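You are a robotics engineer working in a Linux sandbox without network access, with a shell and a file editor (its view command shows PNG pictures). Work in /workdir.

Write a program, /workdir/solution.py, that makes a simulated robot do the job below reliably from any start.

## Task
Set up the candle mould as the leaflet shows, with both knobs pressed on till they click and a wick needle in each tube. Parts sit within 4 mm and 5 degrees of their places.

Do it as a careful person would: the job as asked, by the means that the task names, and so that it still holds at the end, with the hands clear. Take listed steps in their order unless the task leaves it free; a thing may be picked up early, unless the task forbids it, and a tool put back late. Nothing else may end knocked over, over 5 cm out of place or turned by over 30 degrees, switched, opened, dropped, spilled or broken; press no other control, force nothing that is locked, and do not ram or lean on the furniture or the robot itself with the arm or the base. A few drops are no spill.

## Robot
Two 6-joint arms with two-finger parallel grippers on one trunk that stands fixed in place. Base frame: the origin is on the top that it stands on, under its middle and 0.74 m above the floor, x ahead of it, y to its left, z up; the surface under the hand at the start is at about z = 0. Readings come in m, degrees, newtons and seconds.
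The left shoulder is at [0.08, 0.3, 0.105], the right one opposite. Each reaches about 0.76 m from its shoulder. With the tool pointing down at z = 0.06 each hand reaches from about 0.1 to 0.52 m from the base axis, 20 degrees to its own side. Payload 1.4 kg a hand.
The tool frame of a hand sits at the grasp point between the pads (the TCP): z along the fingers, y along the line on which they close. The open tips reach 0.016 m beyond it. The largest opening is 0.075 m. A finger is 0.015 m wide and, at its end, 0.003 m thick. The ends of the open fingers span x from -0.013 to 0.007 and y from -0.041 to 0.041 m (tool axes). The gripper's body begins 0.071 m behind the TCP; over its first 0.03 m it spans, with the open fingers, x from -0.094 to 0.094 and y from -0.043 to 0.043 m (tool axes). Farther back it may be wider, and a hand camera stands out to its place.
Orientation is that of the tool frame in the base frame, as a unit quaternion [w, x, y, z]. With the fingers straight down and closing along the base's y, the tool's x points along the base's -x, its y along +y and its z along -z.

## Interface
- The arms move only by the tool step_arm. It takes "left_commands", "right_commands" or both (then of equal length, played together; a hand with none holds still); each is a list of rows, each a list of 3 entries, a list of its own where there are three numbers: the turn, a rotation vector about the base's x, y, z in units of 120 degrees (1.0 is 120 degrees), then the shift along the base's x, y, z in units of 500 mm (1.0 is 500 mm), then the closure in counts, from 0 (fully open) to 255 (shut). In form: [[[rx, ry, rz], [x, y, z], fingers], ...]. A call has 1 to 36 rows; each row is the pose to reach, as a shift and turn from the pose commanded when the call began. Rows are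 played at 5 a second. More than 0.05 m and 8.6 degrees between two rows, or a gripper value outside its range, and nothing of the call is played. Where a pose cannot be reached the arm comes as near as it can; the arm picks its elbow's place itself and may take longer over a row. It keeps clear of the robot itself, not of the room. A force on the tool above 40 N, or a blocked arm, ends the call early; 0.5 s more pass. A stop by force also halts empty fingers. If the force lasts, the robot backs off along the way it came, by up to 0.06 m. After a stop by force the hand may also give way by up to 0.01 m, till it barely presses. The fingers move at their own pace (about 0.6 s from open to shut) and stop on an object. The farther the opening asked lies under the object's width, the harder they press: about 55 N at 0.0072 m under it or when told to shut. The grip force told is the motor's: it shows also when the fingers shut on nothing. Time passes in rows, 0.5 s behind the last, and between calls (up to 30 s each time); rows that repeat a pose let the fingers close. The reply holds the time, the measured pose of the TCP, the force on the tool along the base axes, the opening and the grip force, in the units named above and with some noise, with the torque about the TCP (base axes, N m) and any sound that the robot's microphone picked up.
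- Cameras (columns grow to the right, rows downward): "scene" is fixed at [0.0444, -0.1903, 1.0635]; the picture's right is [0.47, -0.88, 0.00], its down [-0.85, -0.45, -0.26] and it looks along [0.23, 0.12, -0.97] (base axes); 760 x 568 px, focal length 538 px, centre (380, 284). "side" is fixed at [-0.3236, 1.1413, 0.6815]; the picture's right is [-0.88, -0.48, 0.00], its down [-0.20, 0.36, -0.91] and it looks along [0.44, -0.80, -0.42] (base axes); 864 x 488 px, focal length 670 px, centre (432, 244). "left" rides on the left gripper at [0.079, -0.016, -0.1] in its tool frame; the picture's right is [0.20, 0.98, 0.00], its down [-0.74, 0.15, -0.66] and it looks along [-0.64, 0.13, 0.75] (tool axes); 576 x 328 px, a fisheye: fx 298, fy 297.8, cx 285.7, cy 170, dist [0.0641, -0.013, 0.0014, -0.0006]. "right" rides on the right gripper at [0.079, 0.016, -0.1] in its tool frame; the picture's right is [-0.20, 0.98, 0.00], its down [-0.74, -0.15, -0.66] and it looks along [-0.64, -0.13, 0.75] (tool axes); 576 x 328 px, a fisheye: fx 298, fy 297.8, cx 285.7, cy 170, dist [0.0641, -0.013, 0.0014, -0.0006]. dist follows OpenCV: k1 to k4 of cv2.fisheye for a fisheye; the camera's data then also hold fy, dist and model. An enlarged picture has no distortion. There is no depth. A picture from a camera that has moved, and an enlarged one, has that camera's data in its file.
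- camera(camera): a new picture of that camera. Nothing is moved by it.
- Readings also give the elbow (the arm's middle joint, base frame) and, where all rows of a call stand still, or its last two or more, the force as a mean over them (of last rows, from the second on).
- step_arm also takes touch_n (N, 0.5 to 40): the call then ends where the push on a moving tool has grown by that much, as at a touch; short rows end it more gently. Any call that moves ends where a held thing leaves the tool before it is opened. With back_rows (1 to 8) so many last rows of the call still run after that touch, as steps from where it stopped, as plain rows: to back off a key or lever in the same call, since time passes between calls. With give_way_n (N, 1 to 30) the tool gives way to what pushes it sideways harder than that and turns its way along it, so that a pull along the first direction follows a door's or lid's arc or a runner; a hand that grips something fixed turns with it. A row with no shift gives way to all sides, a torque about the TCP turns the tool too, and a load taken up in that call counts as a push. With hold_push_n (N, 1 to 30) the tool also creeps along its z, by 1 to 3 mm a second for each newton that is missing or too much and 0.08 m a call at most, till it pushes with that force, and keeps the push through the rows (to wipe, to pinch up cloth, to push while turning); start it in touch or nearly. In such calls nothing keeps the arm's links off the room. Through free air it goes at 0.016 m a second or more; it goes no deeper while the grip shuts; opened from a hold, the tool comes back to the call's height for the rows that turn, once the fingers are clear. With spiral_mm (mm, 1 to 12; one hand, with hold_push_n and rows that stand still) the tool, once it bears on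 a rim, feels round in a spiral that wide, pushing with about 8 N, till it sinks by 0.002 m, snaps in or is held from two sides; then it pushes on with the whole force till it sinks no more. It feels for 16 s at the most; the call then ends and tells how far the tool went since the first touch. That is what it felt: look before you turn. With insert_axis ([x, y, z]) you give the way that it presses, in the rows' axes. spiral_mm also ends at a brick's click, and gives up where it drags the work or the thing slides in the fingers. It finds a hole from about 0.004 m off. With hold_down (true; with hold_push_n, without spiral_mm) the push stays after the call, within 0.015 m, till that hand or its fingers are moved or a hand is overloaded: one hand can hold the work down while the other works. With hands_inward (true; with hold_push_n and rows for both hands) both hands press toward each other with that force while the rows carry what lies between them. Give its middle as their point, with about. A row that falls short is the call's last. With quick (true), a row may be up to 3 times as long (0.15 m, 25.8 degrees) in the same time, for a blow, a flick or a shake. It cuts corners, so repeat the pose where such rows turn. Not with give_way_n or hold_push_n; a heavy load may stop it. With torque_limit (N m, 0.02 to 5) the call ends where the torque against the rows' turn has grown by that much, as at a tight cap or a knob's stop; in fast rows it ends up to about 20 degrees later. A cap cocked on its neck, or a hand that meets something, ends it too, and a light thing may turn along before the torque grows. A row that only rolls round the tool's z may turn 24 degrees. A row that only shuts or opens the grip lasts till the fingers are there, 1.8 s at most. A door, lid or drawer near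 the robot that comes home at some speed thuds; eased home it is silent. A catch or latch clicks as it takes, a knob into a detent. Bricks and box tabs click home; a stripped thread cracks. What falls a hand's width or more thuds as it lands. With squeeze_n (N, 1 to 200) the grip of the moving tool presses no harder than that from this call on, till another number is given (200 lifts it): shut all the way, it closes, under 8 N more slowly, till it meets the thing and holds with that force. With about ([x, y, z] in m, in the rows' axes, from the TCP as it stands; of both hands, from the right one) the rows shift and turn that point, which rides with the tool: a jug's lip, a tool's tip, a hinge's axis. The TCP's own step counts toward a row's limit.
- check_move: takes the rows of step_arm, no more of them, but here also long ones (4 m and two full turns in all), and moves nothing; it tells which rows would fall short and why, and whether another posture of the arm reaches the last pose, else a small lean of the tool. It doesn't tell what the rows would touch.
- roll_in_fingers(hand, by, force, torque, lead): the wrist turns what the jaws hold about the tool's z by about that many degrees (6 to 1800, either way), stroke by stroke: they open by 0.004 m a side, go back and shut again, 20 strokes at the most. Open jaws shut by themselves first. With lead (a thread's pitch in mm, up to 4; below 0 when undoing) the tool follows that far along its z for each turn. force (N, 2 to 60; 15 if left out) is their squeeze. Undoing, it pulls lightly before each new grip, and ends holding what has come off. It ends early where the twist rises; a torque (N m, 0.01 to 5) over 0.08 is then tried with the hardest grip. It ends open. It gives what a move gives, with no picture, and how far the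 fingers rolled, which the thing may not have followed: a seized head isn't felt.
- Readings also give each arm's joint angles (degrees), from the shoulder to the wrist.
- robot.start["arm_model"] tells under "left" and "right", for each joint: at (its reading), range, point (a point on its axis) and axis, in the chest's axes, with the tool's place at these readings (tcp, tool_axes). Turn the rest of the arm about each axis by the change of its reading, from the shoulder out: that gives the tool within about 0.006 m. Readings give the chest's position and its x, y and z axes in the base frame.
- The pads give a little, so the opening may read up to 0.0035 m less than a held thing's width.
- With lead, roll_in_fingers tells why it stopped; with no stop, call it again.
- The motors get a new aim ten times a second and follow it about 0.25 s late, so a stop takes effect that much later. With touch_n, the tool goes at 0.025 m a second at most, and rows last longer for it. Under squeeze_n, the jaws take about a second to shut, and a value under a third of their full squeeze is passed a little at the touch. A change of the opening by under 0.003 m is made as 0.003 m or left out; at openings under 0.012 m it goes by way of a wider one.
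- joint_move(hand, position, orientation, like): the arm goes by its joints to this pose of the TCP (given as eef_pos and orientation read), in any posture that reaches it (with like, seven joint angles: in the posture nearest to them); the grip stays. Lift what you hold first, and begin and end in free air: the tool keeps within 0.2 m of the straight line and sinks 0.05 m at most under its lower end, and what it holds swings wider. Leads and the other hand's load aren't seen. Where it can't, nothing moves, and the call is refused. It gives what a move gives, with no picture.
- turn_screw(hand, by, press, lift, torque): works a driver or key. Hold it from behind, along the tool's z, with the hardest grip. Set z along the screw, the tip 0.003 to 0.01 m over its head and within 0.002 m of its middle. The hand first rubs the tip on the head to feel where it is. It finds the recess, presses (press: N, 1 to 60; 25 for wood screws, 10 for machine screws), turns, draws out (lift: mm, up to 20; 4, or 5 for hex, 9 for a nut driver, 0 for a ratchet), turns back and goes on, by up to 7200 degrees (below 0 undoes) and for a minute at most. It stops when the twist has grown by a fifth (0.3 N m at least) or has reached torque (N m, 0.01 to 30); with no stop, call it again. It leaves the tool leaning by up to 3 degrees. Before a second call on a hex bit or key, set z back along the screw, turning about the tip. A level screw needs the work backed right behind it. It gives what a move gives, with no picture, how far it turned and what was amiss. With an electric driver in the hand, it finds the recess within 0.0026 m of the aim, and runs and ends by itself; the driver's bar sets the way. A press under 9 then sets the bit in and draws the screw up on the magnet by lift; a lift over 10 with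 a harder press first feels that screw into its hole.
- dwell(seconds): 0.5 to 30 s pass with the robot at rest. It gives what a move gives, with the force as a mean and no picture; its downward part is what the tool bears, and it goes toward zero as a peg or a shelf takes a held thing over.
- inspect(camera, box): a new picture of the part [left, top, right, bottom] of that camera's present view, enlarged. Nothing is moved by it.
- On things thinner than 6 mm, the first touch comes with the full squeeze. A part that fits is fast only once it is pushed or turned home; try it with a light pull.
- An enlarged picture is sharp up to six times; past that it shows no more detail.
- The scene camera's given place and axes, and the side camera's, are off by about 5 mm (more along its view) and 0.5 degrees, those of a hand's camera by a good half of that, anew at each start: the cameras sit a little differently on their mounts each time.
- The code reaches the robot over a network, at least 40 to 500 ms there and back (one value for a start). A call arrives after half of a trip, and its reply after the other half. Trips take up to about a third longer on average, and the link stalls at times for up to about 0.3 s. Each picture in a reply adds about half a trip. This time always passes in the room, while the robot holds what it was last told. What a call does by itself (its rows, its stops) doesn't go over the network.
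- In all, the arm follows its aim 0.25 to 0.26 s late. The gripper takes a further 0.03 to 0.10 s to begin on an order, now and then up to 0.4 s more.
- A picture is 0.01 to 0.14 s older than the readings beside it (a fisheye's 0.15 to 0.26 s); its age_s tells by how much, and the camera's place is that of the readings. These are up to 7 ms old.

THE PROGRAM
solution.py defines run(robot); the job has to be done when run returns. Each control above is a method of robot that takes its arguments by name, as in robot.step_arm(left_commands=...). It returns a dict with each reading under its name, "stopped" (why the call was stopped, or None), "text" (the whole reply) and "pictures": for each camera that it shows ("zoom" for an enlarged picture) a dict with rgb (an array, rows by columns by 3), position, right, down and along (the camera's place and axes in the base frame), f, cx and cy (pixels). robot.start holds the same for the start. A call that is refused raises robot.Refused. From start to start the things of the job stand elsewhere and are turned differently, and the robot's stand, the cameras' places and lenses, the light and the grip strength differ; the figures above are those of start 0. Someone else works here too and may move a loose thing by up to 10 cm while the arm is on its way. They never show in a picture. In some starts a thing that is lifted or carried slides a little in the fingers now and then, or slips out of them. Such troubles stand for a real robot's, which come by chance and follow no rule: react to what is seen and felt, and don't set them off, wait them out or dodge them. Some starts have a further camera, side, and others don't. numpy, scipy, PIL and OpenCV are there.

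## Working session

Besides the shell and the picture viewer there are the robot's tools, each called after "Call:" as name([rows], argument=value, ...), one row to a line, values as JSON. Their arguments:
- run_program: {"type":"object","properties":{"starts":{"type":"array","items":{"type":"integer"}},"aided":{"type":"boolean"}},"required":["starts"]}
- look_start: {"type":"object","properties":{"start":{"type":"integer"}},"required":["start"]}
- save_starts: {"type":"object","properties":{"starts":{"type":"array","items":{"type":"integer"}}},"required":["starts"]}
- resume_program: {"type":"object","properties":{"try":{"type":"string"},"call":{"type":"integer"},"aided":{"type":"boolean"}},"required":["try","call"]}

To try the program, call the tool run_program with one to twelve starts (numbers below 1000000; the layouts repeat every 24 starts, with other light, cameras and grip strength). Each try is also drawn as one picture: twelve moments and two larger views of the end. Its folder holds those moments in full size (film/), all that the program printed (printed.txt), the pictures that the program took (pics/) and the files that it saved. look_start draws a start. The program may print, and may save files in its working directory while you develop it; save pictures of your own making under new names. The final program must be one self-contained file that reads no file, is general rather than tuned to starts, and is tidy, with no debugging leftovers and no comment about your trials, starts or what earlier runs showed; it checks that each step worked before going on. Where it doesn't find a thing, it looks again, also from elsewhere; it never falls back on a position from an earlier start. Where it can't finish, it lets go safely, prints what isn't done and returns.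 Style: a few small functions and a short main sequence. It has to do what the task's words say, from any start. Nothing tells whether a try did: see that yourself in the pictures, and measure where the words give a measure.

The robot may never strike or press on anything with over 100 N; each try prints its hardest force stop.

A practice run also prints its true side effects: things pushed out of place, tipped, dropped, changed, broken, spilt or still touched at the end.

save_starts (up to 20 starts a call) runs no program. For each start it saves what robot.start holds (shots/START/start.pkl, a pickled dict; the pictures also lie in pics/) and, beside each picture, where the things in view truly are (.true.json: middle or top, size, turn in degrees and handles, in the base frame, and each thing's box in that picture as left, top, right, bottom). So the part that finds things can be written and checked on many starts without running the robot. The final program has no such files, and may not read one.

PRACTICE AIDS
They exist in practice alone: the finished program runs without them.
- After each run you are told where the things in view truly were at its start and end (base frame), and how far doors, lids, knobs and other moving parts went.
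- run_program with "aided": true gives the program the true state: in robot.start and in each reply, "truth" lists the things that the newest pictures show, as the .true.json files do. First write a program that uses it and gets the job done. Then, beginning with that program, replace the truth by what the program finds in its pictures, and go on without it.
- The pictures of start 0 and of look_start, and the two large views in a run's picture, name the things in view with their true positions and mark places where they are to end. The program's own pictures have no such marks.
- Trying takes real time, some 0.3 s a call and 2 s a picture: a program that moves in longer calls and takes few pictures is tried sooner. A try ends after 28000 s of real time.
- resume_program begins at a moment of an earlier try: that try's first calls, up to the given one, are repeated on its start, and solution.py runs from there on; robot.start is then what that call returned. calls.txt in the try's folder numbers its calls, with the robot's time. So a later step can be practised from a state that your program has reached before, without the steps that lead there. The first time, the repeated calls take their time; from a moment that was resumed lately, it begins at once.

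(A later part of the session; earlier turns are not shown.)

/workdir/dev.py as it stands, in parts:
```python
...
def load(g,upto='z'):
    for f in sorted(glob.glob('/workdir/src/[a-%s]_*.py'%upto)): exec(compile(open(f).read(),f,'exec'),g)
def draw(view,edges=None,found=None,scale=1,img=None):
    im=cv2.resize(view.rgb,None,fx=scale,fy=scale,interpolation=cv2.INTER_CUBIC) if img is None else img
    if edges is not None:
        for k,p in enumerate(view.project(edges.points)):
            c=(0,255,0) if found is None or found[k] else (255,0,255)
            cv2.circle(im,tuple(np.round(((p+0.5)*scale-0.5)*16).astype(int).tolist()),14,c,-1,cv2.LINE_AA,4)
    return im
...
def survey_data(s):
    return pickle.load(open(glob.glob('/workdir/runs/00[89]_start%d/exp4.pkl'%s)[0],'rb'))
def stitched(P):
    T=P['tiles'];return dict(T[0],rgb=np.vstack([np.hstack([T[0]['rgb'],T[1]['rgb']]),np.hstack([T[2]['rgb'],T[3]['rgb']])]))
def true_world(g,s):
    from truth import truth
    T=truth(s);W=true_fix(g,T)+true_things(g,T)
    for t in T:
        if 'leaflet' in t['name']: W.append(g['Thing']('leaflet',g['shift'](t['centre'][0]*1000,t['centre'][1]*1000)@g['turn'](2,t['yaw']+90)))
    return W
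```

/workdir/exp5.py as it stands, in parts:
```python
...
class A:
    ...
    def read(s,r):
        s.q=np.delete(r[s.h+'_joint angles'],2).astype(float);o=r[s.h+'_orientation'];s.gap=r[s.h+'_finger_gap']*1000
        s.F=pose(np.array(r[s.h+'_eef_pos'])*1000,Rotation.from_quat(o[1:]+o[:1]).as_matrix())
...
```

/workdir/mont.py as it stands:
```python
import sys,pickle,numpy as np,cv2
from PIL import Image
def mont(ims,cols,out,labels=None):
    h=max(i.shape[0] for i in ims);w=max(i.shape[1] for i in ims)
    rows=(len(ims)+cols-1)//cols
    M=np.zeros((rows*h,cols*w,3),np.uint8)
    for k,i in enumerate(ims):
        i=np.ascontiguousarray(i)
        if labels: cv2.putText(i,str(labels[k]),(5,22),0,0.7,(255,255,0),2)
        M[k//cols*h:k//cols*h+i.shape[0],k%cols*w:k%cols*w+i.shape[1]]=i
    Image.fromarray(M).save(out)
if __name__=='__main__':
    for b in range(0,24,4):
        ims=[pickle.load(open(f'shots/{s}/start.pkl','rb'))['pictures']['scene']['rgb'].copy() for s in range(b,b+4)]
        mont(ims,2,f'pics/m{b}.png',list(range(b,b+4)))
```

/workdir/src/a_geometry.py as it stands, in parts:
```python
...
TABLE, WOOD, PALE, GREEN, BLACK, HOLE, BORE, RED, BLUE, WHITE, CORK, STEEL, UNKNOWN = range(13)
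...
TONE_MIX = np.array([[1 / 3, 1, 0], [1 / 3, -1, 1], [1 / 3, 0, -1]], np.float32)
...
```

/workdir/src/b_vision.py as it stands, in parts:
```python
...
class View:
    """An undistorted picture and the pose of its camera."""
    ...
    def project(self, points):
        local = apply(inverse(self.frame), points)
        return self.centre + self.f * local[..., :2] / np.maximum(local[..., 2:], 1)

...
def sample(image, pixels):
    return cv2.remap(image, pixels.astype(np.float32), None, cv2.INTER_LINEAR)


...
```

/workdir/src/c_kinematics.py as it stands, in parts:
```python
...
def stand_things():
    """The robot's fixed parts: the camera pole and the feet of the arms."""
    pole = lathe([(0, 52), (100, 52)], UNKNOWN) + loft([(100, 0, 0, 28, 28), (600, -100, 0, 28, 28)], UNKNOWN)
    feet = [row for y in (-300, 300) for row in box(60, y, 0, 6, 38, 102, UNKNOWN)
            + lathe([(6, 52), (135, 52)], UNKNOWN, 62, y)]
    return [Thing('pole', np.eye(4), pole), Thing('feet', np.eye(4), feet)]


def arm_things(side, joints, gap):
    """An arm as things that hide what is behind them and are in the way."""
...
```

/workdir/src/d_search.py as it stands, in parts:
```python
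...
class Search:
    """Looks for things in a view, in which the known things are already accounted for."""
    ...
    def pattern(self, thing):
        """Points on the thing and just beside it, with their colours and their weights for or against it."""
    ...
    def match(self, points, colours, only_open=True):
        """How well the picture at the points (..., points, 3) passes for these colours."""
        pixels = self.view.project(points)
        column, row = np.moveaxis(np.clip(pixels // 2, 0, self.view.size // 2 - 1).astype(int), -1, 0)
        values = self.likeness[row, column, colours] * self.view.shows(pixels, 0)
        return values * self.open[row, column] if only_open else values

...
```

```bash
cd /workdir && cat src/d_search.py && cat ts.py && cat dev.py
```

```text
# ---------------------------------------------------------------- finding things in a picture

LYING, UPRIGHT, UPENDED = turn(1, 90), np.eye(4), turn(1, 180)
# for each kind of thing: the colour that it is sought by, and the ways in which it can rest
LOOKS = {'fixtures': (WOOD, [UPRIGHT]), 'leaflet': (WHITE, [UPRIGHT]), 'plate': (PALE, [UPRIGHT]),
         'knob': (BLACK, [UPRIGHT, LYING, UPENDED]),
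         'thick tube': (STEEL, [LYING, UPRIGHT, UPENDED]), 'slim tube': (STEEL, [LYING, UPRIGHT, UPENDED]),
         'red needle': (RED, [turn(1, 80)]), 'blue needle': (BLUE, [turn(1, 82)])}
PASSES_FOR = [(STEEL, WHITE, 1), (STEEL, BLACK, 0.5), (PALE, WOOD, 0.8), (PALE, CORK, 1), (WOOD, CORK, 1),
              (BORE, BLACK, 1), (BORE, HOLE, 1), (BORE, GREEN, 0.7), (HOLE, BLACK, 0.8)]
SKY = np.array([300, 0, 1e5])


def on_table(name, stance):
    """The thing in that stance on the bare table, with its middle over the origin."""
    thing = Thing(name, stance)
    return thing.at(shift(*-thing.middle[:2], -thing.outline(SKY, 3)[0][:, 2].min()) @ stance)


def rested(thing, pivot, eye, supports):
    """The thing, tilted about the pivot and moved along the line of sight till it lies lowest on the supports."""
    offsets = np.arange(-160, 161, 2)
    grid = np.stack(np.meshgrid(offsets, offsets, [0], indexing='ij'), -1).reshape(-1, 3) + pivot * [1, 1, 0]
    sky = pivot * [1, 1, 0] + 2e4 * Z
    rays = unit(grid - sky)
    heights = (sky[2] + cast(supports, sky, rays)[0] * rays[:, 2]).reshape(len(offsets), -1)
    heights = cv2.erode(heights.astype(np.float32), np.ones((3, 3)))
    skin = thing.outline(sky, 5)[0] - pivot
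    level = along(thing.frame[:3, 1] if thing.name == 'plate' else thing.axis, pivot)[:3, 1]
    tilts = np.arange(-24, 25, 1.5) if 'needle' not in thing.name else np.arange(-30, 70, 1.5)
    turns = [pitch * level + roll * np.cross(level, Z) for pitch in tilts
             for roll in (tilts if thing.name == 'plate' else [0])]
    spins = pose((0, 0, 0), Rotation.from_rotvec(turns, degrees=True).as_matrix())
    points, sight, lift = apply(spins, skin), (pivot - eye) / (pivot - eye)[2], np.zeros(len(spins))
    for _ in range(2):
        cells = np.clip((points[..., :2] + lift[:, None, None] * sight[:2] + 161) // 2, 0, 160).astype(int)
        lift = (heights[cells[..., 0], cells[..., 1]] - points[..., 2] - pivot[2]).max(1)
    best = np.argmin(lift + apply(spins, thing.middle - pivot)[:, 2])
    return thing.at(pose(pivot + lift[best] * sight) @ spins[best] @ pose(-pivot) @ thing.frame)


def local_table(tones, bare, blur):
    """The table's own tone at each pixel, with its sheen and part of its shadows."""
    overall = np.median(tones[bare if bare.sum() > 200 else bare | True], 0)
    table = overall + 0 * tones
    for _ in range(3):
        weight = (bare * np.exp(-0.5 * (((tones - table) / (2 * TONES[TABLE, 3:])) ** 2).sum(-1)))[..., None]
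        sums = cv2.GaussianBlur(np.concatenate([(tones - overall) * weight, weight], -1), (0, 0), blur)
        table = overall + sums[..., :3] / (sums[..., 3:] + 0.03)
    return (table - (table - overall) * [0.5, 0, 0]).astype(np.float32)


class Search:
    """Looks for things in a view, in which the known things are already accounted for."""

    def __init__(self, view, known):
        self.view, self.known = view, list(known)
        self.pixels = np.stack(np.meshgrid(*(np.arange(0.5, size - 1, 2) for size in view.size)), -1)
        self.coarse = self.pixels[::2, ::2] + 1
        rays = view.rays(self.coarse.reshape(-1, 2))
        near, colour, _, _ = cast(self.known, view.eye, rays)
        bare = ((colour == TABLE) & within_reach(view.eye + rays * near[:, None], 70)).reshape(self.coarse.shape[:2])
        tones = sample(cv2.GaussianBlur(view.tone, (0, 0), 0.9), self.pixels) @ TONE_MIX
        table = local_table(tones[::2, ::2], bare, 8 * view.f / np.median(near))
        tones -= cv2.resize(table, tones.shape[1::-1])
        odds = np.stack([(1 + (((tones - tone[:3]) / tone[3:]) ** 2).sum(-1) / 8) ** -5.5 / tone[3:].prod()
                         for tone in TONES[:UNKNOWN]], -1)
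        self.likeness = odds / odds.max(-1, keepdims=True)
        for colour, other, share in PASSES_FOR:
            self.likeness[..., colour] = np.maximum(self.likeness[..., colour], share * self.likeness[..., other])
        self.open = np.ones(tones.shape[:2], np.float32)
        self.account(self.known)

    def account(self, things):
        """Closes the pixels that these things explain or hide."""
        _, colour, _, which = cast(things, self.view.eye, self.view.rays(self.coarse.reshape(-1, 2)))
        colour[np.isin(which, [k for k, thing in enumerate(things) if thing.name == 'leaflet'])] = UNKNOWN
        for kind in set(colour) - {TABLE}:
            mask = cv2.dilate((colour == kind).astype(np.float32).reshape(self.coarse.shape[:2]), np.ones((3, 3)))
            self.open *= 1 - cv2.resize(mask, self.open.shape[::-1]) * (kind == UNKNOWN or self.likeness[..., kind])

    def add(self, thing):
        self.known.append(thing)
        self.account([thing])

    def pattern(self, thing):
        """Points on the thing and just beside it, with their colours and their weights for or against it."""
        corners = self.view.project(thing.outline(self.view.eye, 20)[0])
        low, high = corners.min(0), corners.max(0)
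        step = np.sqrt((high - low).prod()) / 18
        pixels = np.stack(np.meshgrid(*(np.arange(a - 2 * step, b + 2 * step, step) for a, b in zip(low, high))), -1)
        rays = self.view.rays(pixels.reshape(-1, 2))
        near, colour, _ = thing.hit(self.view.eye, rays)
        spread = cv2.erode(near.reshape(pixels.shape[:2]), np.ones((5, 5))).ravel()
        on, beside = (near < 1e5) & (colour != UNKNOWN), (near > 1e5) & (spread < 1e5)
        points = self.view.eye + rays * np.where(on, near, spread)[:, None]
        weights = on / max(on.sum(), 1) - 0.7 * beside / max(beside.sum(), 1)
        return points[on | beside], np.where(on, colour, LOOKS[thing.name][0])[on | beside], weights[on | beside]

    def match(self, points, colours, only_open=True):
        """How well the picture at the points (..., points, 3) passes for these colours."""
        pixels = self.view.project(points)
        column, row = np.moveaxis(np.clip(pixels // 2, 0, self.view.size // 2 - 1).astype(int), -1, 0)
        values = self.likeness[row, column, colours] * self.view.shows(pixels, 0)
        return values * self.open[row, column] if only_open else values

    def seeds(self, model):
        """The middle of the model's coloured spot, and places on the table where the picture shows such a spot."""
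        view, colour = self.view, LOOKS[model.name][0]
        spot = Thing(model.name, model.frame, model.shape[model.colour == colour])
        width = np.median(spot.most - spot.least) * view.f / view.eye[2] / 2
        soft, wide = (cv2.GaussianBlur(self.likeness[..., colour] * self.open, (0, 0), min(blur, 40))
                      for blur in (width / 8, width))
        rays = view.rays(self.pixels[soft - wide > 0.25])
        places = view.eye + rays * ((spot.middle[2] - view.eye[2]) / np.minimum(rays[:, 2], -1e-3))[:, None]
        return spot.middle, np.random.default_rng(0).permutation(places[within_reach(places)])[:900, :2]

    def guesses(self, name, stance, count):
        """The likeliest poses of such a thing in that stance on the table, each with its coloured spot."""
        random, model = np.random.default_rng(0), on_table(name, stance)
        spot, seeds = self.seeds(model)
        if not len(seeds):
            return []
        model, options = model.at(shift(*-spot[:2]) @ model.frame), []

        def scores(frames, like):
            points, colours, weights = self.pattern(model.at(like @ model.frame))
            return self.match(apply(frames @ inverse(like), points), colours) @ weights

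        for yaw in range(0, 1 if model.round.all() and abs(stance[2, 2]) == 1 else 360, 12):
            marks = scores(shift(*seeds.T) @ turn(2, yaw), shift(*np.median(seeds, 0)) @ turn(2, yaw))
            options += [(marks[k], *seeds[k], yaw) for k in np.argsort(-marks)[:200]]
        options, found = np.array(sorted(options, reverse=True))[:, 1:], []
        size = max(length((model.most - model.least)[:2]), 60)
        while len(options) and len(found) < count:
            place = options[0]
            options = options[(length(options[:, :2] - place[:2]) > size / 3)
                              | (abs((options[:, 2] - place[2] + 180) % 360 - 180) > 40)]
            for spread in (1, 0.6, 0.3):
                tries = place + random.normal(size=(200, 3)) * [size / 20, size / 20, 5] * spread
                marks = scores(shift(*tries.T[:2]) @ turn(2, tries[:, 2]), shift(*place[:2]) @ turn(2, place[2]))
                place = tries[np.argsort(-marks)[:6]].mean(0)
            if marks.max() < 0.15:
                break
            found.append((model.at(shift(*place[:2]) @ turn(2, place[2]) @ model.frame), np.r_[place[:2], spot[2]]))
        return found

    def check(self, thing, room, trials=600):
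        """The thing fitted within the freedom room, and how surely the view shows it there (0 to 1)."""
        others = [other for other in self.known if other is not thing]
        spacing = np.clip(length(thing.most - thing.least) / 60, 1.5, 6)
        fit = Fit(self.view, [thing], others, room, thing.middle, spacing, trials)
        thing = thing.at(fit.motion @ thing.frame)
        points, colours, weights = self.pattern(thing)
        away = points - self.view.eye
        shown = (weights > 0) & self.view.shows(self.view.project(points))
        shown &= cast(others, self.view.eye, unit(away))[0] > length(away) - 3
        if shown.sum() < 5:
            return thing, 0
        colouring = self.match(points[shown], colours[shown], False).mean()
        return thing, fit.quality * min(1, 0.2 + 1.3 * colouring) * min(1, 0.4 + 1.5 * weights[shown].sum())

    def find(self, name, supports):
        """The best fit of one more such thing anywhere on the table, and how sure it is."""
        results = [(None, 0)]
        for rank, stance in enumerate(LOOKS[name][1]):
            for thing, spot in self.guesses(name, stance, 3 if rank or name in ('fixtures', 'leaflet') else 6):
                if name in ('fixtures', 'leaflet'):
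                    thing = self.check(thing, freedom([12, 12, 0], [0, 0, 3]), 3000)[0]
                    results.append(self.check(thing, freedom([3, 3, 5 if name == 'fixtures' else 0], [0, 0, 0.7])))
                    continue
                for room in (freedom([3, 3, 0], [0, 0, 6]), freedom([1.5, 1.5, 0.3], [1, 1, 2])):
                    spot = apply(inverse(thing.frame), spot)
                    if abs(thing.axis[2]) < 0.999 or name == 'plate':
                        thing = rested(thing, apply(thing.frame, spot), self.view.eye, supports)
                    thing, sure = self.check(thing, room)
                    spot = apply(thing.frame, spot)
                results.append((thing, sure - 0.05 * rank))
        return max(results, key=lambda result: result[1])


def within_reach(points, margin=0):
    return (points[:, 0] > 20 - margin) & (points[:, 0] < 750) & (abs(points[:, 1]) < 700)
from dev import *;load(globals())
def err(t,W):
    c=[w for w in W if w.name==t.name]
    if not c: return np.zeros(4)
    w=min(c,key=lambda w:length(w.middle-t.middle));k=2 if t.name not in('plate','leaflet','base') else 1
    d=w.frame[:3,k]@t.frame[:3,k];return np.r_[t.middle-w.middle,np.degrees(np.arccos(np.clip(abs(d) if k==1 else max(d,w.axis@(t.axis*[-1,-1,1])),-1,1)))]
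def one(s):
    P=survey_data(s)[2];W=true_world(globals(),s);v=View(stitched(P));t0=time.time()
    known=stand_things()+arm_things(-1,P['park']['left'],75)+arm_things(1,P['park']['right'],75)
    S=Search(v,known);k,q=S.find('fixtures',[]);out='%d fix %.2f %s'%(s,q,(k.frame[:3,3]-W[0].frame[:3,3]).round())
    v.frame=W[0].frame@inverse(k.frame)@v.frame;fix=W[:4]
    S=Search(v,known+fix);L,q=S.find('leaflet',[]);S.add(L);out+=' leaf %.2f %s'%(q,err(L,W).round());found=[L]
    for n,spots,z in(('slim tube',SLIM_NESTS,8),('blue needle',NEEDLE_NESTS,8),('thick tube',THICK_NESTS,8)):
        out+='\n   nest'
        for p in spots:
            t,q=S.check(Thing(n,fix[0].frame@shift(*p,z)),freedom([1.5,1.5,0],[2,2,0]));out+=' %.2f'%q
            if q>.4: S.add(t);found.append(t)
    out=out.replace('\n   nest',' |')
    for n,c in(('plate',1),('thick tube',2),('knob',2),('red needle',2)):
        for i in range(c+1):
            t,q=S.find(n,fix+[L])
            if i==c: out+=' (%.2f)'%q;break
            e=err(t,W) if t else np.full(4,99)
            out+=' %s %.2f'%(n[:2],q)+(' %s'%e.round() if length(e[:3])>4 or e[3]>4 else '')
            if t: S.add(t);found.append(t)
    im=None
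    for t in found: im=draw(v,Edges(v,[t],[o for o in S.known if o is not t],3),img=im)
    Image.fromarray(im).save('pics/s%d.png'%s)
    return out+' t%.0f'%(time.time()-t0)
if __name__=='__main__':
    from multiprocessing import Pool
    for o in Pool(2).imap(one,[int(a) for a in sys.argv[1:]] or range(24)): print(o,flush=True)
import glob,pickle,sys,time,json
import numpy as np,cv2
from PIL import Image
from mont import mont
np.set_printoptions(precision=2,suppress=True,linewidth=200)
def load(g,upto='z'):
    for f in sorted(glob.glob('/workdir/src/[a-%s]_*.py'%upto)): exec(compile(open(f).read(),f,'exec'),g)
def draw(view,edges=None,found=None,scale=1,img=None):
    im=cv2.resize(view.rgb,None,fx=scale,fy=scale,interpolation=cv2.INTER_CUBIC) if img is None else img
    if edges is not None:
        for k,p in enumerate(view.project(edges.points)):
            c=(0,255,0) if found is None or found[k] else (255,0,255)
            cv2.circle(im,tuple(np.round(((p+0.5)*scale-0.5)*16).astype(int).tolist()),14,c,-1,cv2.LINE_AA,4)
    return im
KIND={'rack plate':'plate','black knob':'knob','thick mould tube':'thick tube','slim mould tube':'slim tube','red wick needle':'red needle','blue wick needle':'blue needle'}
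def true_things(g,T):
    out=[]
    for t in T:
        if t['name'] not in KIND: continue
        n=KIND[t['name']];c=np.array(t['centre'])*1000
        F=g['turn'](2,t['yaw']+90) if n=='plate' else g['turn'](2,t['yaw'])@g['turn'](0,t['tilt'])
        out.append(g['Thing'](n,g['shift'](*c)@F@g['shift'](0,0,-t['size'][2]*500)))
    return out
def true_fix(g,T):
    sl=np.mean([t['centre'] for t in T if t['name'].startswith('slim')],0)*1000;R=g['shift'](sl[0]+21,sl[1]-260,0);Th=g['Thing'];sh=g['shift']
    return [Th(n,R) for n in g['FIXTURES']]
def survey_data(s):
    return pickle.load(open(glob.glob('/workdir/runs/00[89]_start%d/exp4.pkl'%s)[0],'rb'))
def stitched(P):
    T=P['tiles'];return dict(T[0],rgb=np.vstack([np.hstack([T[0]['rgb'],T[1]['rgb']]),np.hstack([T[2]['rgb'],T[3]['rgb']])]))
def true_world(g,s):
    from truth import truth
    T=truth(s);W=true_fix(g,T)+true_things(g,T)
    for t in T:
        if 'leaflet' in t['name']: W.append(g['Thing']('leaflet',g['shift'](t['centre'][0]*1000,t['centre'][1]*1000)@g['turn'](2,t['yaw']+90)))
    return W
```

```bash
cd /workdir && export OMP_NUM_THREADS=1 OPENBLAS_NUM_THREADS=1 && time python ts.py 2>&1 | cut -c1-330; cat truth.py; cat exp3.py
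```

```text
0 fix 0.69 [  8. -16.  -7.] leaf 0.20 [-62. 181.   0.  38.] | 1.00 0.68 | 0.85 0.88 0.01 0.01 | 0.09 0.25 pl 0.93 (0.15) th 0.54 [303. 186.  -1.  59.] th 0.51 [ 8.  2.  0. 12.] (0.62) kn 0.94 kn 0.94 (0.36) re 0.84 re 0.62 (0.24) t22
1 fix 0.77 [-3.  2. -3.] leaf 0.18 [125. -94.   0.   0.] | 1.00 0.55 | 0.71 0.90 0.02 0.03 | 0.08 0.05 pl 1.00 (0.17) th 0.57 [ 218. -277.    1.   72.] th 0.57 [358. -60.   1.  18.] (0.57) kn 0.97 kn 0.75 (0.56) re 0.88 re 0.75 (0.29) t22
2 fix 0.70 [ -5. -13. -10.] leaf 0.06 [  42. -256.    0.   11.] | 1.00 1.00 | 0.71 0.83 0.03 0.00 | 0.15 0.09 pl 0.77 [-27.  40.  -1.   0.] (0.16) th 0.76 th 0.58 [  52. -102.    1.   81.] (0.65) kn 0.98 kn 0.96 (0.50) re 0.92 re 0.89 (0.21) t22
multiprocessing.pool.RemoteTraceback: 
"""
Traceback (most recent call last):
  File "/workdir/ts.py", line 12, in one
    S=Search(v,known+fix);L,q=S.find('leaflet',[]);S.add(L);out+=' leaf %.2f %s'%(q,err(L,W).round());found=[L]
                                                   ~~~~~^^^
  File "/workdir/src/d_search.py", line 86, in add
    self.account([thing])
    ~~~~~~~~~~~~^^^^^^^^^
  File "/workdir/src/d_search.py", line 78, in account
    _, colour, _, which = cast(things, self.view.eye, self.view.rays(self.coarse.reshape(-1, 2)))
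                          ~~~~^^^^^^^^^^^^^^^^^^^^^^^^^^^^^^^^^^^^^^^^^^^^^^^^^^^^^^^^^^^^^^^^^^^
  File "/workdir/src/a_geometry.py", line 274, in cast
    rows = np.flatnonzero(length(np.cross(rays, thing.middle - eye)) < length(thing.most - thing.least) / 2)
                                                ^^^^^^^^^^^^
AttributeError: 'NoneType' object has no attribute 'middle'
"""

The above exception was the direct cause of the following exception:

Traceback (most recent call last):
  File "/workdir/ts.py", line 32, in <module>
    for o in Pool(2).imap(one,[int(a) for a in sys.argv[1:]] or range(24)): print(o,flush=True)
             ~~~~~~~~~~~~^^^^^^^^^^^^^^^^^^^^^^^^^^^^^^^^^^^^^^^^^^^^^^^^^
AttributeError: 'NoneType' object has no attribute 'middle'
import json,glob,numpy as np
def truth(s):
    T=[]
    for f in sorted(glob.glob(f'shots/{s}/pics/*.true.json')):
        for t in json.load(open(f))['things']:
            if not any(u['name']==t['name'] and u['centre']==t['centre'] for u in T): T.append(t)
    return sorted(T,key=lambda t:t['name'])
if __name__=='__main__':
  for s in range(24):
    T=truth(s)
    o=f'{s}: '
    for t in T:
        n=t['name'].split()[0][:3]
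        c=t['centre']
        o+=f"{n}({c[0]*1000:.0f},{c[1]*1000:.0f},{c[2]*1000:.0f} y{t['yaw']:.0f} t{t['tilt']}) "
    print(o)

import pickle
KIND={'rack plate':'plate','black knob':'knob','thick mould tube':'thick tube','slim mould tube':'slim tube','red wick needle':'red needle','blue wick needle':'blue needle'}
def world_of(T):
    sl=np.mean([t['centre'] for t in T if t['name'].startswith('slim')],0)*1000;R=shift(sl[0]+21,sl[1]-260,0)
    out=[Thing('base',R),Thing('tube holder',R@shift(11,260)),Thing('needle holder',R@shift(50,-260)),Thing('plate rest',R@shift(-102))]
    for t in T:
        c=np.array(t['centre'])*1000
        if t['name'] not in KIND: out.append(Thing('leaflet',shift(c[0],c[1])@turn(2,t['yaw']+90)));continue
        n=KIND[t['name']]
        F=turn(2,t['yaw']+90) if n=='plate' else turn(2,t['yaw'])@turn(0,t['tilt'])
        out.append(Thing(n,shift(*c)@F@shift(0,0,-t['size'][2]*500)))
    return out
class A:
    def __init__(s,robot,h):
        s.r=robot;s.h=h;s.side=SIDES[h];s.read(robot.start);s.aim=links(s.side,s.q)[6];s.grip=0
    def read(s,r):
        s.q=np.delete(r[s.h+'_joint angles'],2).astype(float);o=r[s.h+'_orientation'];s.gap=r[s.h+'_finger_gap']*1000
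        s.F=pose(np.array(r[s.h+'_eef_pos'])*1000,Rotation.from_quat(o[1:]+o[:1]).as_matrix())
    def play(s,P):
        for k in range(0,len(P),36):
            ch=P[k:k+36];tw=[twist_between(s.aim,p) for p in ch]
            r=s.r.step_arm(**{s.h+'_commands':[[list(t[3:]/np.radians(120)),list(t[:3]/500),s.grip] for t in tw]});s.read(r);s.aim=ch[-1]
            if r['stopped'] or 'reach' in r['text']: print('!!',r['stopped'],[l for l in r['text'].split('\n') if 'reach' in l])
    def go(s,q,W):
        path=route(s.side,joints_for(s.side,s.aim)[0],q,W,hand_balls(s.side,75),35)
        if path is None: return False
        s.play(list(links(s.side,np.vstack([path,q,q,q]))[6]));return True
def run(robot):
    T=robot.start['truth'];W=world_of(T)+stand_things();log=[]
    AA={h:A(robot,h) for h in SIDES}
    for a in AA.values(): a.play([shift(0,0,20)@a.aim]);a.go(PARK,W)
    for cam in ('scene',):
        v=View(robot.camera(camera=cam)['pictures'][cam]);log.append(('scene',robot.camera(camera=cam)['pictures'][cam]))
    rng=np.random.default_rng(int(T[0]['centre'][0]*1000))
    for h,a in AA.items():
        Q=rng.uniform([-75,-35,35,-50,20,-112],[75,75,150,83,160,112],(60000,6));F=links(a.side,Q)[6]
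        cam=apply(F,[79,16*a.side,-100]);ax=F[:,:3,:3]@unit(np.array([-0.35,-0.1*a.side,0.9]))
        d=W[0].middle-cam;ok=(length(d)>150)&(length(d)<340)&((unit(d)*ax).sum(1)>0.86)&(F[:,2,3]>50)&(F[:,2,2]<-0.3)
        Q=Q[ok][:600];Q=Q[arm_clearance(a.side,Q,W,hand_balls(a.side,75),50)>45];n=0;print(h,len(Q))
        for q in Q:
            if not a.go(q,W): continue
            for rep in range(3 if n%6==0 else 1):
                if rep: a.go(q+(-1)**rep*np.array([3,1,1,2,4,4]),W);a.go(q,W)
                a.read(robot.dwell(seconds=0.5))
                log.append((h,robot.inspect(camera=h,box=[75,0,500,270])['pictures']['zoom'],a.q,a.F,a.gap,q))
            n+=1
            if n==22: break
        a.go(PARK,W)
    pickle.dump((T,log),open('exp3.pkl','wb'))
real	0m43.445s
user	1m24.626s
sys	0m1.101s
```

View /workdir/start0/pics/000_scene.png

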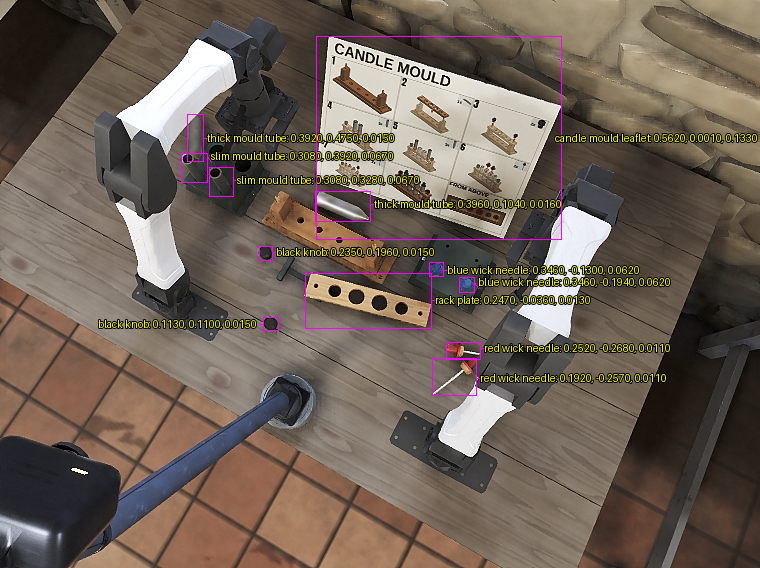

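View /workdir/pics/s0.png

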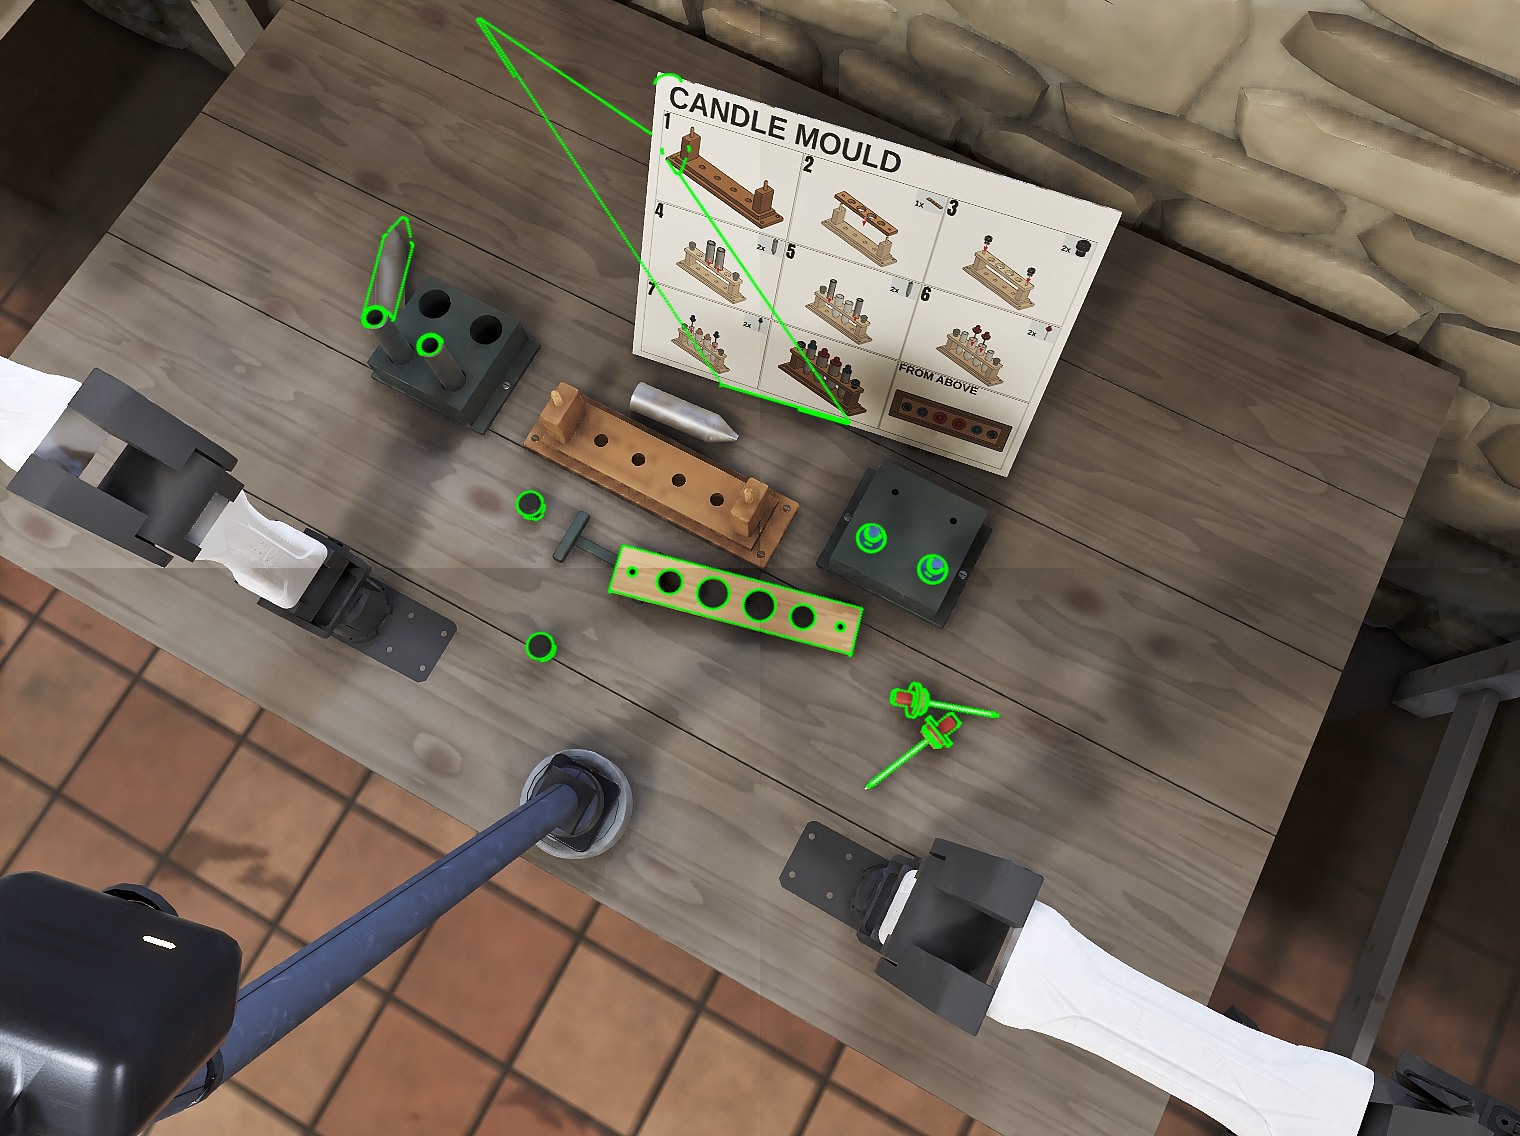

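```bash
cd /workdir && export OMP_NUM_THREADS=1 OPENBLAS_NUM_THREADS=1 && python - <<'E'
import re
f='src/d_search.py';s=open(f).read()
s=s.replace("""        soft, wide = (cv2.GaussianBlur(self.likeness[..., colour] * self.open, (0, 0), min(blur, 40))
                      for blur in (width / 8, width))
        rays = view.rays(self.pixels[soft - wide > 0.25])
""","""        soft, wide = (cv2.blur(self.likeness[..., colour] * self.open, (int(size) | 1,) * 2)
                      for size in (width / 2, 4 * width))
        rays = view.rays(self.pixels[soft - wide > min(0.25, 0.75 * (soft - wide).max())])
""")
open(f,'w').write(s)
E
time python ts.py 2>&1 | cut -c1-330
```

```text
0 fix 0.69 [  8. -16.  -7.] leaf 0.21 [  23. -175.    0.   28.] | 1.00 0.68 | 0.85 0.88 0.01 0.01 | 0.09 0.25 pl 0.93 (0.11) th 0.99 th 0.62 [ 71. -65.   9.  23.] (0.55) kn 0.95 kn 0.94 (0.33) re 0.84 re 0.62 (0.00) t19
1 fix 0.77 [-3.  2. -3.] leaf 0.28 [126. -99.   0.   0.] | 1.00 0.55 | 0.71 0.90 0.02 0.03 | 0.08 0.05 pl 1.00 (0.17) th 0.64 [ 217. -272.    1.   72.] th 0.58 [364. -62.   1.  12.] (0.58) kn 0.97 kn 0.75 (0.52) re 0.88 re 0.75 (0.31) t20
2 fix 0.70 [ -5. -13. -10.] leaf 0.34 [85. 33.  0.  0.] | 1.00 1.00 | 0.71 0.83 0.03 0.00 | 0.15 0.08 pl 0.77 [-27.  40.  -1.   0.] (0.14) th 0.76 th 0.54 [ 53. -96.   1.  81.] (0.53) kn 0.98 kn 0.95 (0.37) re 0.92 re 0.89 (0.29) t20
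multiprocessing.pool.RemoteTraceback: 
"""
Traceback (most recent call last):
  File "/workdir/ts.py", line 12, in one
    S=Search(v,known+fix);L,q=S.find('leaflet',[]);S.add(L);out+=' leaf %.2f %s'%(q,err(L,W).round());found=[L]
                                                   ~~~~~^^^
  File "/workdir/src/d_search.py", line 86, in add
    self.account([thing])
    ~~~~~~~~~~~~^^^^^^^^^
  File "/workdir/src/d_search.py", line 78, in account
    _, colour, _, which = cast(things, self.view.eye, self.view.rays(self.coarse.reshape(-1, 2)))
                          ~~~~^^^^^^^^^^^^^^^^^^^^^^^^^^^^^^^^^^^^^^^^^^^^^^^^^^^^^^^^^^^^^^^^^^^
  File "/workdir/src/a_geometry.py", line 274, in cast
    rows = np.flatnonzero(length(np.cross(rays, thing.middle - eye)) < length(thing.most - thing.least) / 2)
                                                ^^^^^^^^^^^^
AttributeError: 'NoneType' object has no attribute 'middle'
"""

The above exception was the direct cause of the following exception:

Traceback (most recent call last):
  File "/workdir/ts.py", line 32, in <module>
    for o in Pool(2).imap(one,[int(a) for a in sys.argv[1:]] or range(24)): print(o,flush=True)
             ~~~~~~~~~~~~^^^^^^^^^^^^^^^^^^^^^^^^^^^^^^^^^^^^^^^^^^^^^^^^^
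AttributeError: 'NoneType' object has no attribute 'middle'
real	0m39.593s
user	1m17.061s
sys	0m1.223s
```

```bash
cd /workdir && export OMP_NUM_THREADS=1 OPENBLAS_NUM_THREADS=1 && cat > t.py <<'E'
from dev import *;load(globals())
ims=[]
for s in (0,1,3,4):
    P=survey_data(s)[2];W=true_world(globals(),s);v=View(stitched(P))
    known=stand_things()+arm_things(-1,P['park']['left'],75)+arm_things(1,P['park']['right'],75)
    S=Search(v,known+W[:4]);L=[w for w in W if w.name=='leaflet'][0]
    ims.append((np.dstack([S.likeness[...,WHITE]*S.open,S.likeness[...,STEEL]*S.open,S.likeness[...,PALE]*S.open])*255).astype(np.uint8))
    pts,col,w=S.pattern(L);print(s,(w>0).sum(),(w<0).sum(),S.match(pts,col)@w,np.median(sample(v.tone,v.project(pts[w>0])[None])[0]@TONE_MIX,0), np.median((v.tone@TONE_MIX).reshape(-1,3),0))
    ims[-1]=draw(v,None,img=ims[-1].copy())
    for p in v.project(pts[w>0])/2: cv2.circle(ims[-1],tuple(p.astype(int).tolist()),1,(255,255,255),-1)
Image.fromarray(np.vstack([np.hstack(ims[:2]),np.hstack(ims[2:])])).save('pics/t.png')
E
python t.py
```

```text
0 203 156 0.2663540164790582 [5.46 0.02 0.05] [4.79 0.09 0.11]
1 178 156 0.40773740883054704 [5.45 0.03 0.05] [4.9  0.11 0.14]
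3 247 160 0.3003804215841965 [5.44 0.05 0.07] [4.79 0.11 0.11]
4 157 160 0.4673352135944133 [5.47 0.04 0.05] [4.87 0.11 0.13]
```

View /workdir/pics/t.png

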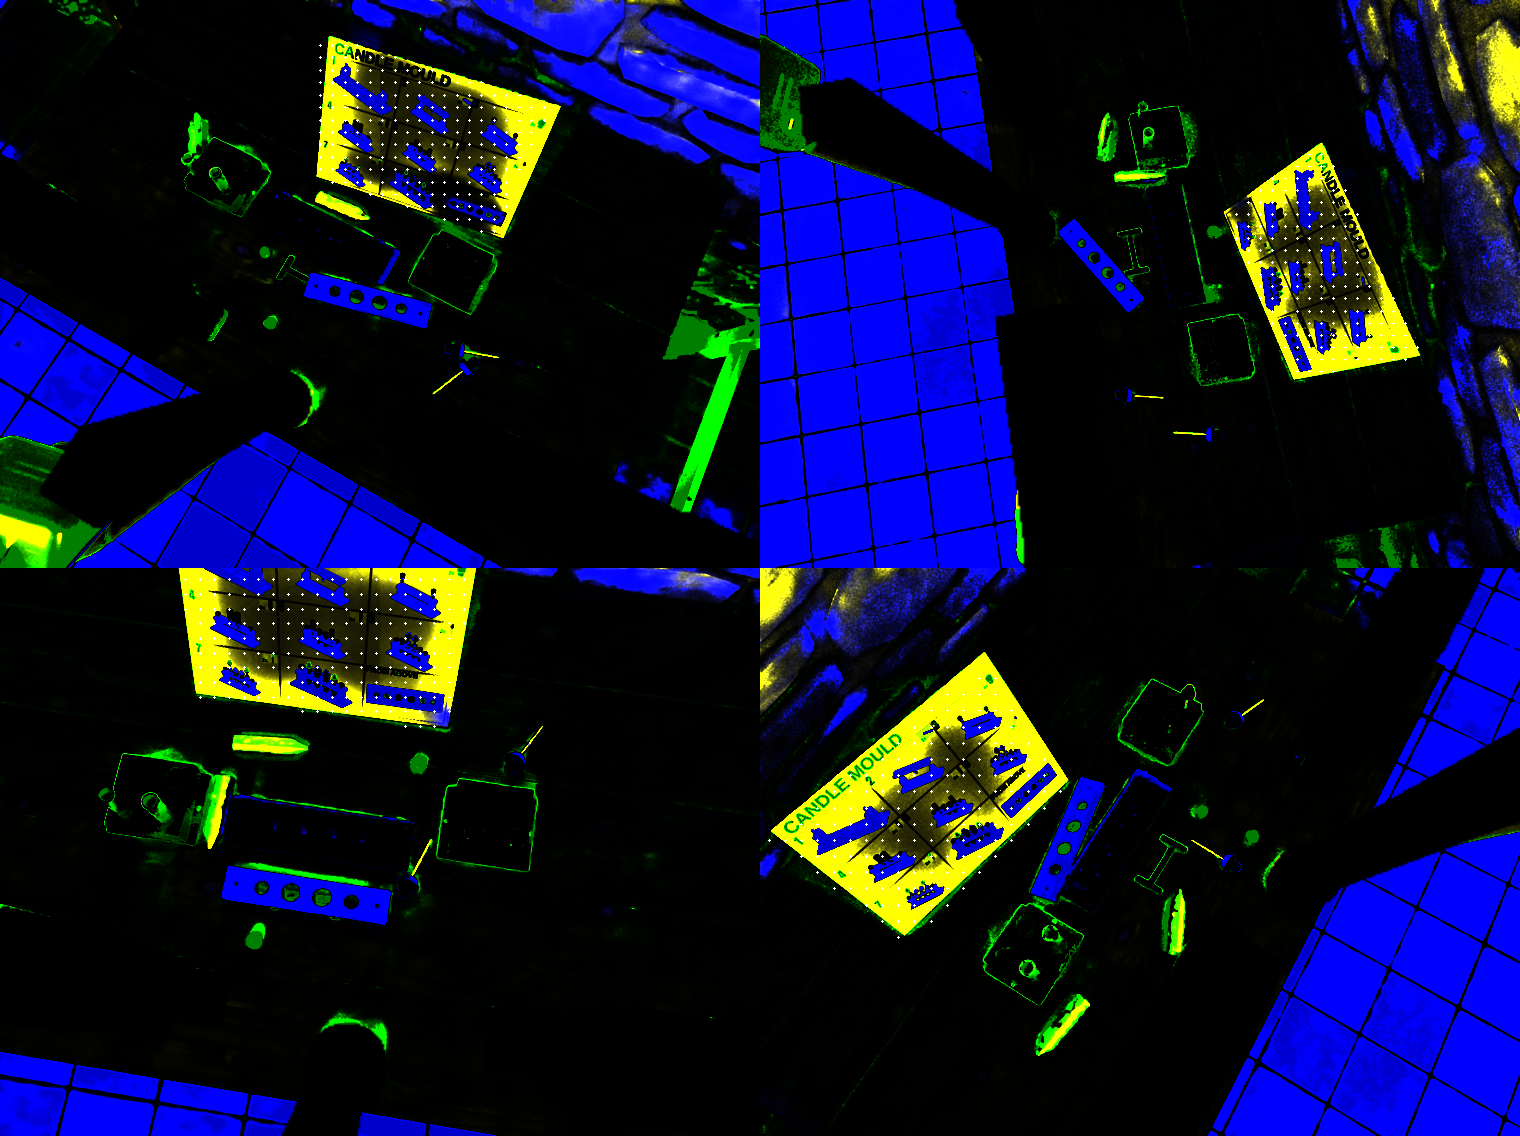

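```bash
cd /workdir && export OMP_NUM_THREADS=1 OPENBLAS_NUM_THREADS=1 && python - <<'E'
f='src/d_search.py';s=open(f).read()
s=s.replace("""    table = overall + 0 * tones
""","""    table, bare = overall + 0 * tones, bare & (tones[..., 0] < overall[0] + 0.4)
""")
open(f,'w').write(s)
E
time python ts.py 2>&1 | cut -c1-330
```

```text
0 fix 0.69 [  7. -16.  -7.] leaf 0.50 [ -23. -102.    0.   24.] | 1.00 0.68 | 0.85 0.89 0.01 0.01 | 0.09 0.25 pl 0.93 (0.11) th 0.58 [ 72. -33.  43.  90.] th 0.62 [234. 113.  -0.   5.] (0.54) kn 0.95 kn 0.95 (0.30) re 0.84 re 0.63 (0.24) t20
1 fix 0.77 [-3.  2. -3.] leaf 0.79 [-1. -1.  0.  0.] | 1.00 0.55 | 0.71 0.90 0.02 0.03 | 0.08 0.05 pl 1.00 (0.00) th 0.80 th 0.79 (0.35) kn 0.96 kn 0.74 (0.62) re 0.88 re 0.75 (0.00) t17
2 fix 0.70 [ -5. -13. -10.] leaf 0.22 [ -6. 101.   0.   2.] | 1.00 1.00 | 0.71 0.83 0.03 0.00 | 0.15 0.09 pl 0.77 [-27.  40.  -1.   0.] (0.10) th 0.76 th 0.68 [244. -53.   1.  87.] (0.50) kn 0.99 kn 0.96 (0.38) re 0.92 re 0.89 (0.21) t20
3 fix 0.65 [5. 2. 2.] leaf 0.59 [-91.   2.   0.   4.] | 1.00 0.53 | 0.75 0.77 0.03 0.02 | 0.08 0.01 pl 0.82 (0.22) th 0.78 th 0.56 [278. 149.  -0.   4.] (0.44) kn 0.96 kn 0.89 (0.44) re 0.81 re 0.79 (0.18) t20
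4 fix 0.72 [  9. -13.   5.] leaf 0.35 [  74. -173.    0.    0.] | 1.00 1.00 | 0.94 0.88 0.01 0.02 | 0.09 0.12 pl 0.97 (0.14) th 0.94 th 0.56 [ 402. -109.   -1.   37.] (0.56) kn 0.97 kn 0.96 (0.31) re 0.86 re 0.86 (0.28) t21
5 fix 0.66 [ 2.  2. -2.] leaf 0.31 [-142.   64.    0.    0.] | 1.00 0.57 | 0.75 0.80 0.03 0.00 | 0.07 0.04 pl 0.97 (0.17) th 0.62 [173. -25.   1.  88.] th 0.91 [-1.  1. -3. 17.] (0.55) kn 1.00 kn 0.40 [ 42. 180.  -3.  75.] (0.41) re 0.77 re 0.18 [259.  -9.  -0.  65.] (0.18) t20
6 fix 0.73 [ -4.  -5. -12.] leaf 0.20 [-150.   47.    0.    0.] | 1.00 0.86 | 0.82 0.84 0.04 0.03 | 0.11 0.04 pl 1.00 (0.11) th 0.66 [ 182. -246.   -1.   74.] th 0.47 [ 249. -310.   -1.    1.] (0.50) kn 0.96 kn 0.94 (0.23) re 0.25 [138.  92.  -0.  46.] re 0.23 [ 231. -129.   -0.    3.] (0.00) t18
7 fix 0.70 [-1. -3. -8.] leaf 0.69 [-2. -0.  0.  0.] | 1.00 1.00 | 0.93 0.85 0.03 0.01 | 0.10 0.12 pl 0.98 (0.00) th 0.89 th 0.85 (0.73) kn 0.98 kn 0.94 (0.42) re 0.75 re 0.71 [-1.  0. -0. 15.] (0.00) t18
8 fix 0.71 [-9. -4. -7.] leaf 0.11 [0. 0. 0. 0.] | 1.00 0.87 | 0.86 0.81 0.01 0.03 | 0.07 0.00 pl 0.96 (0.09) th 0.70 th 0.62 [  89. -252.    1.   28.] (0.61) kn 0.91 kn 0.84 (0.33) re 0.80 re 0.72 (0.36) t20
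9 fix 0.73 [-12.   1.  -4.] leaf 0.22 [0. 0. 0. 0.] | 1.00 0.97 | 0.74 0.81 0.04 0.02 | 0.12 0.15 pl 0.99 (0.11) th 0.91 th 0.53 [  91. -293.  159.   81.] (0.44) kn 0.99 kn 0.92 (0.51) re 0.79 re 0.93 (0.19) t20
10 fix 0.71 [-6. -1. -4.] leaf 0.79 [-1. -0.  0.  1.] | 0.89 0.89 | 0.90 0.81 0.01 0.01 | 0.60 0.16 pl 0.93 [-3. -1. -3.  2.] (0.12) th 0.39 [-7. 45. 43. 90.] th 0.41 [ 17. -33.  43.  89.] (0.49) kn 0.96 kn 0.89 (0.48) re 0.88 re 0.69 [-1. -1. -1. 20.] (0.05) t19
11 fix 0.75 [11. 17.  7.] leaf 0.47 [0. 0. 0. 0.] | 1.00 0.85 | 0.80 0.72 0.01 0.04 | 0.09 0.04 pl 0.96 (0.00) th 0.91 th 0.57 (0.23) kn 0.98 kn 0.95 (0.49) re 0.91 re 0.85 (0.00) t17
12 fix 0.71 [ 8. -1. -2.] leaf 0.62 [0. 1. 0. 1.] | 1.00 0.47 | 0.88 0.81 0.01 0.02 | 0.08 0.06 pl 0.97 (0.17) th 0.65 [-12.  -1.   0.   1.] th 0.55 [  44. -999.    1.    9.] (0.62) kn 0.98 kn 0.94 (0.32) re 0.85 re 0.63 (0.12) t20
13 fix 0.70 [-4. -4.  1.] leaf 0.63 [-1.  0.  0.  0.] | 0.91 0.86 | 0.90 0.83 0.03 0.01 | 0.24 0.41 pl 1.00 (0.05) th 0.91 th 0.42 [-13.   2.  44.  90.] (0.41) kn 0.97 kn 0.86 (0.50) re 0.83 re 0.78 (0.00) t18
14 fix 0.79 [2. 4. 1.] leaf 0.77 [-0. -2.  0.  0.] | 1.00 1.00 | 0.94 0.88 0.01 0.01 | 0.12 0.31 pl 0.97 (0.07) th 0.91 th 0.80 (0.53) kn 0.88 kn 0.83 (0.40) re 0.86 re 0.85 (0.00) t19
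15 fix 0.73 [ 7. -2. -1.] leaf 0.68 [-1. -2.  0.  0.] | 0.98 0.76 | 0.89 0.90 0.02 0.02 | 0.57 0.46 pl 0.98 (0.19) th 0.88 th 0.40 [ 43. -30.  43.  90.] (0.46) kn 0.96 kn 0.93 (0.50) re 0.77 re 0.76 (0.00) t19
16 fix 0.69 [-4.  8. -1.] leaf 0.11 [-11. -42.   0.  30.] | 0.99 0.55 | 0.84 0.83 0.01 0.01 | 0.13 0.02 pl 1.00 (0.04) th 0.95 th 0.91 (0.79) kn 0.94 kn 0.86 (0.45) re 0.82 re 0.64 [ 3. -0. -6.  8.] (0.13) t20
17 fix 0.72 [ 5. -3. -7.] leaf 0.77 [-0. -1.  0.  1.] | 1.00 0.93 | 0.85 0.90 0.04 0.02 | 0.60 0.50 pl 1.00 (0.17) th 0.57 [ 274. -669.    0.   89.] th 0.98 (0.88) kn 0.96 kn 0.83 (0.65) re 0.83 re 0.82 (0.07) t19
18 fix 0.68 [ 1.  1. -0.] leaf 0.51 [ 1. -0.  0.  1.] | 0.99 0.98 | 0.89 0.90 0.02 0.01 | 0.17 0.15 pl 1.00 (0.00) th 0.91 th 0.84 (0.22) kn 0.96 kn 0.97 (0.42) re 0.84 re 0.64 [ 1. -2. -6. 13.] (0.00) t18
19 fix 0.72 [-8. -7. -7.] leaf 0.27 [ -53. -108.    0.   38.] | 1.00 0.91 | 0.86 0.77 0.04 0.02 | 0.12 0.03 pl 0.94 (0.09) th 0.45 [423. -83.   0.  16.] th 0.58 [ 250. -168.   13.   50.] (0.50) kn 0.95 kn 0.77 (0.42) re 0.86 re 0.27 [215. 311.  -0.  63.] (0.22) t21
20 fix 0.73 [ 8.  0. -8.] leaf 0.60 [-0. -1.  0.  0.] | 1.00 0.52 | 0.90 0.88 0.01 0.01 | 0.05 0.05 pl 0.93 (0.00) th 0.97 th 0.82 (0.48) kn 1.00 kn 0.93 (0.31) re 0.88 re 0.87 (0.00) t18
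multiprocessing.pool.RemoteTraceback: 
"""
Traceback (most recent call last):
  File "/workdir/ts.py", line 12, in one
    S=Search(v,known+fix);L,q=S.find('leaflet',[]);S.add(L);out+=' leaf %.2f %s'%(q,err(L,W).round());found=[L]
                                                   ~~~~~^^^
  File "/workdir/src/d_search.py", line 86, in add
    self.account([thing])
    ~~~~~~~~~~~~^^^^^^^^^
  File "/workdir/src/d_search.py", line 78, in account
    _, colour, _, which = cast(things, self.view.eye, self.view.rays(self.coarse.reshape(-1, 2)))
                          ~~~~^^^^^^^^^^^^^^^^^^^^^^^^^^^^^^^^^^^^^^^^^^^^^^^^^^^^^^^^^^^^^^^^^^^
  File "/workdir/src/a_geometry.py", line 274, in cast
    rows = np.flatnonzero(length(np.cross(rays, thing.middle - eye)) < length(thing.most - thing.least) / 2)
                                                ^^^^^^^^^^^^
AttributeError: 'NoneType' object has no attribute 'middle'
"""

The above exception was the direct cause of the following exception:

Traceback (most recent call last):
  File "/workdir/ts.py", line 32, in <module>
    for o in Pool(2).imap(one,[int(a) for a in sys.argv[1:]] or range(24)): print(o,flush=True)
             ~~~~~~~~~~~~^^^^^^^^^^^^^^^^^^^^^^^^^^^^^^^^^^^^^^^^^^^^^^^^^
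AttributeError: 'NoneType' object has no attribute 'middle'
real	3m27.643s
user	6m47.832s
sys	0m3.473s
```

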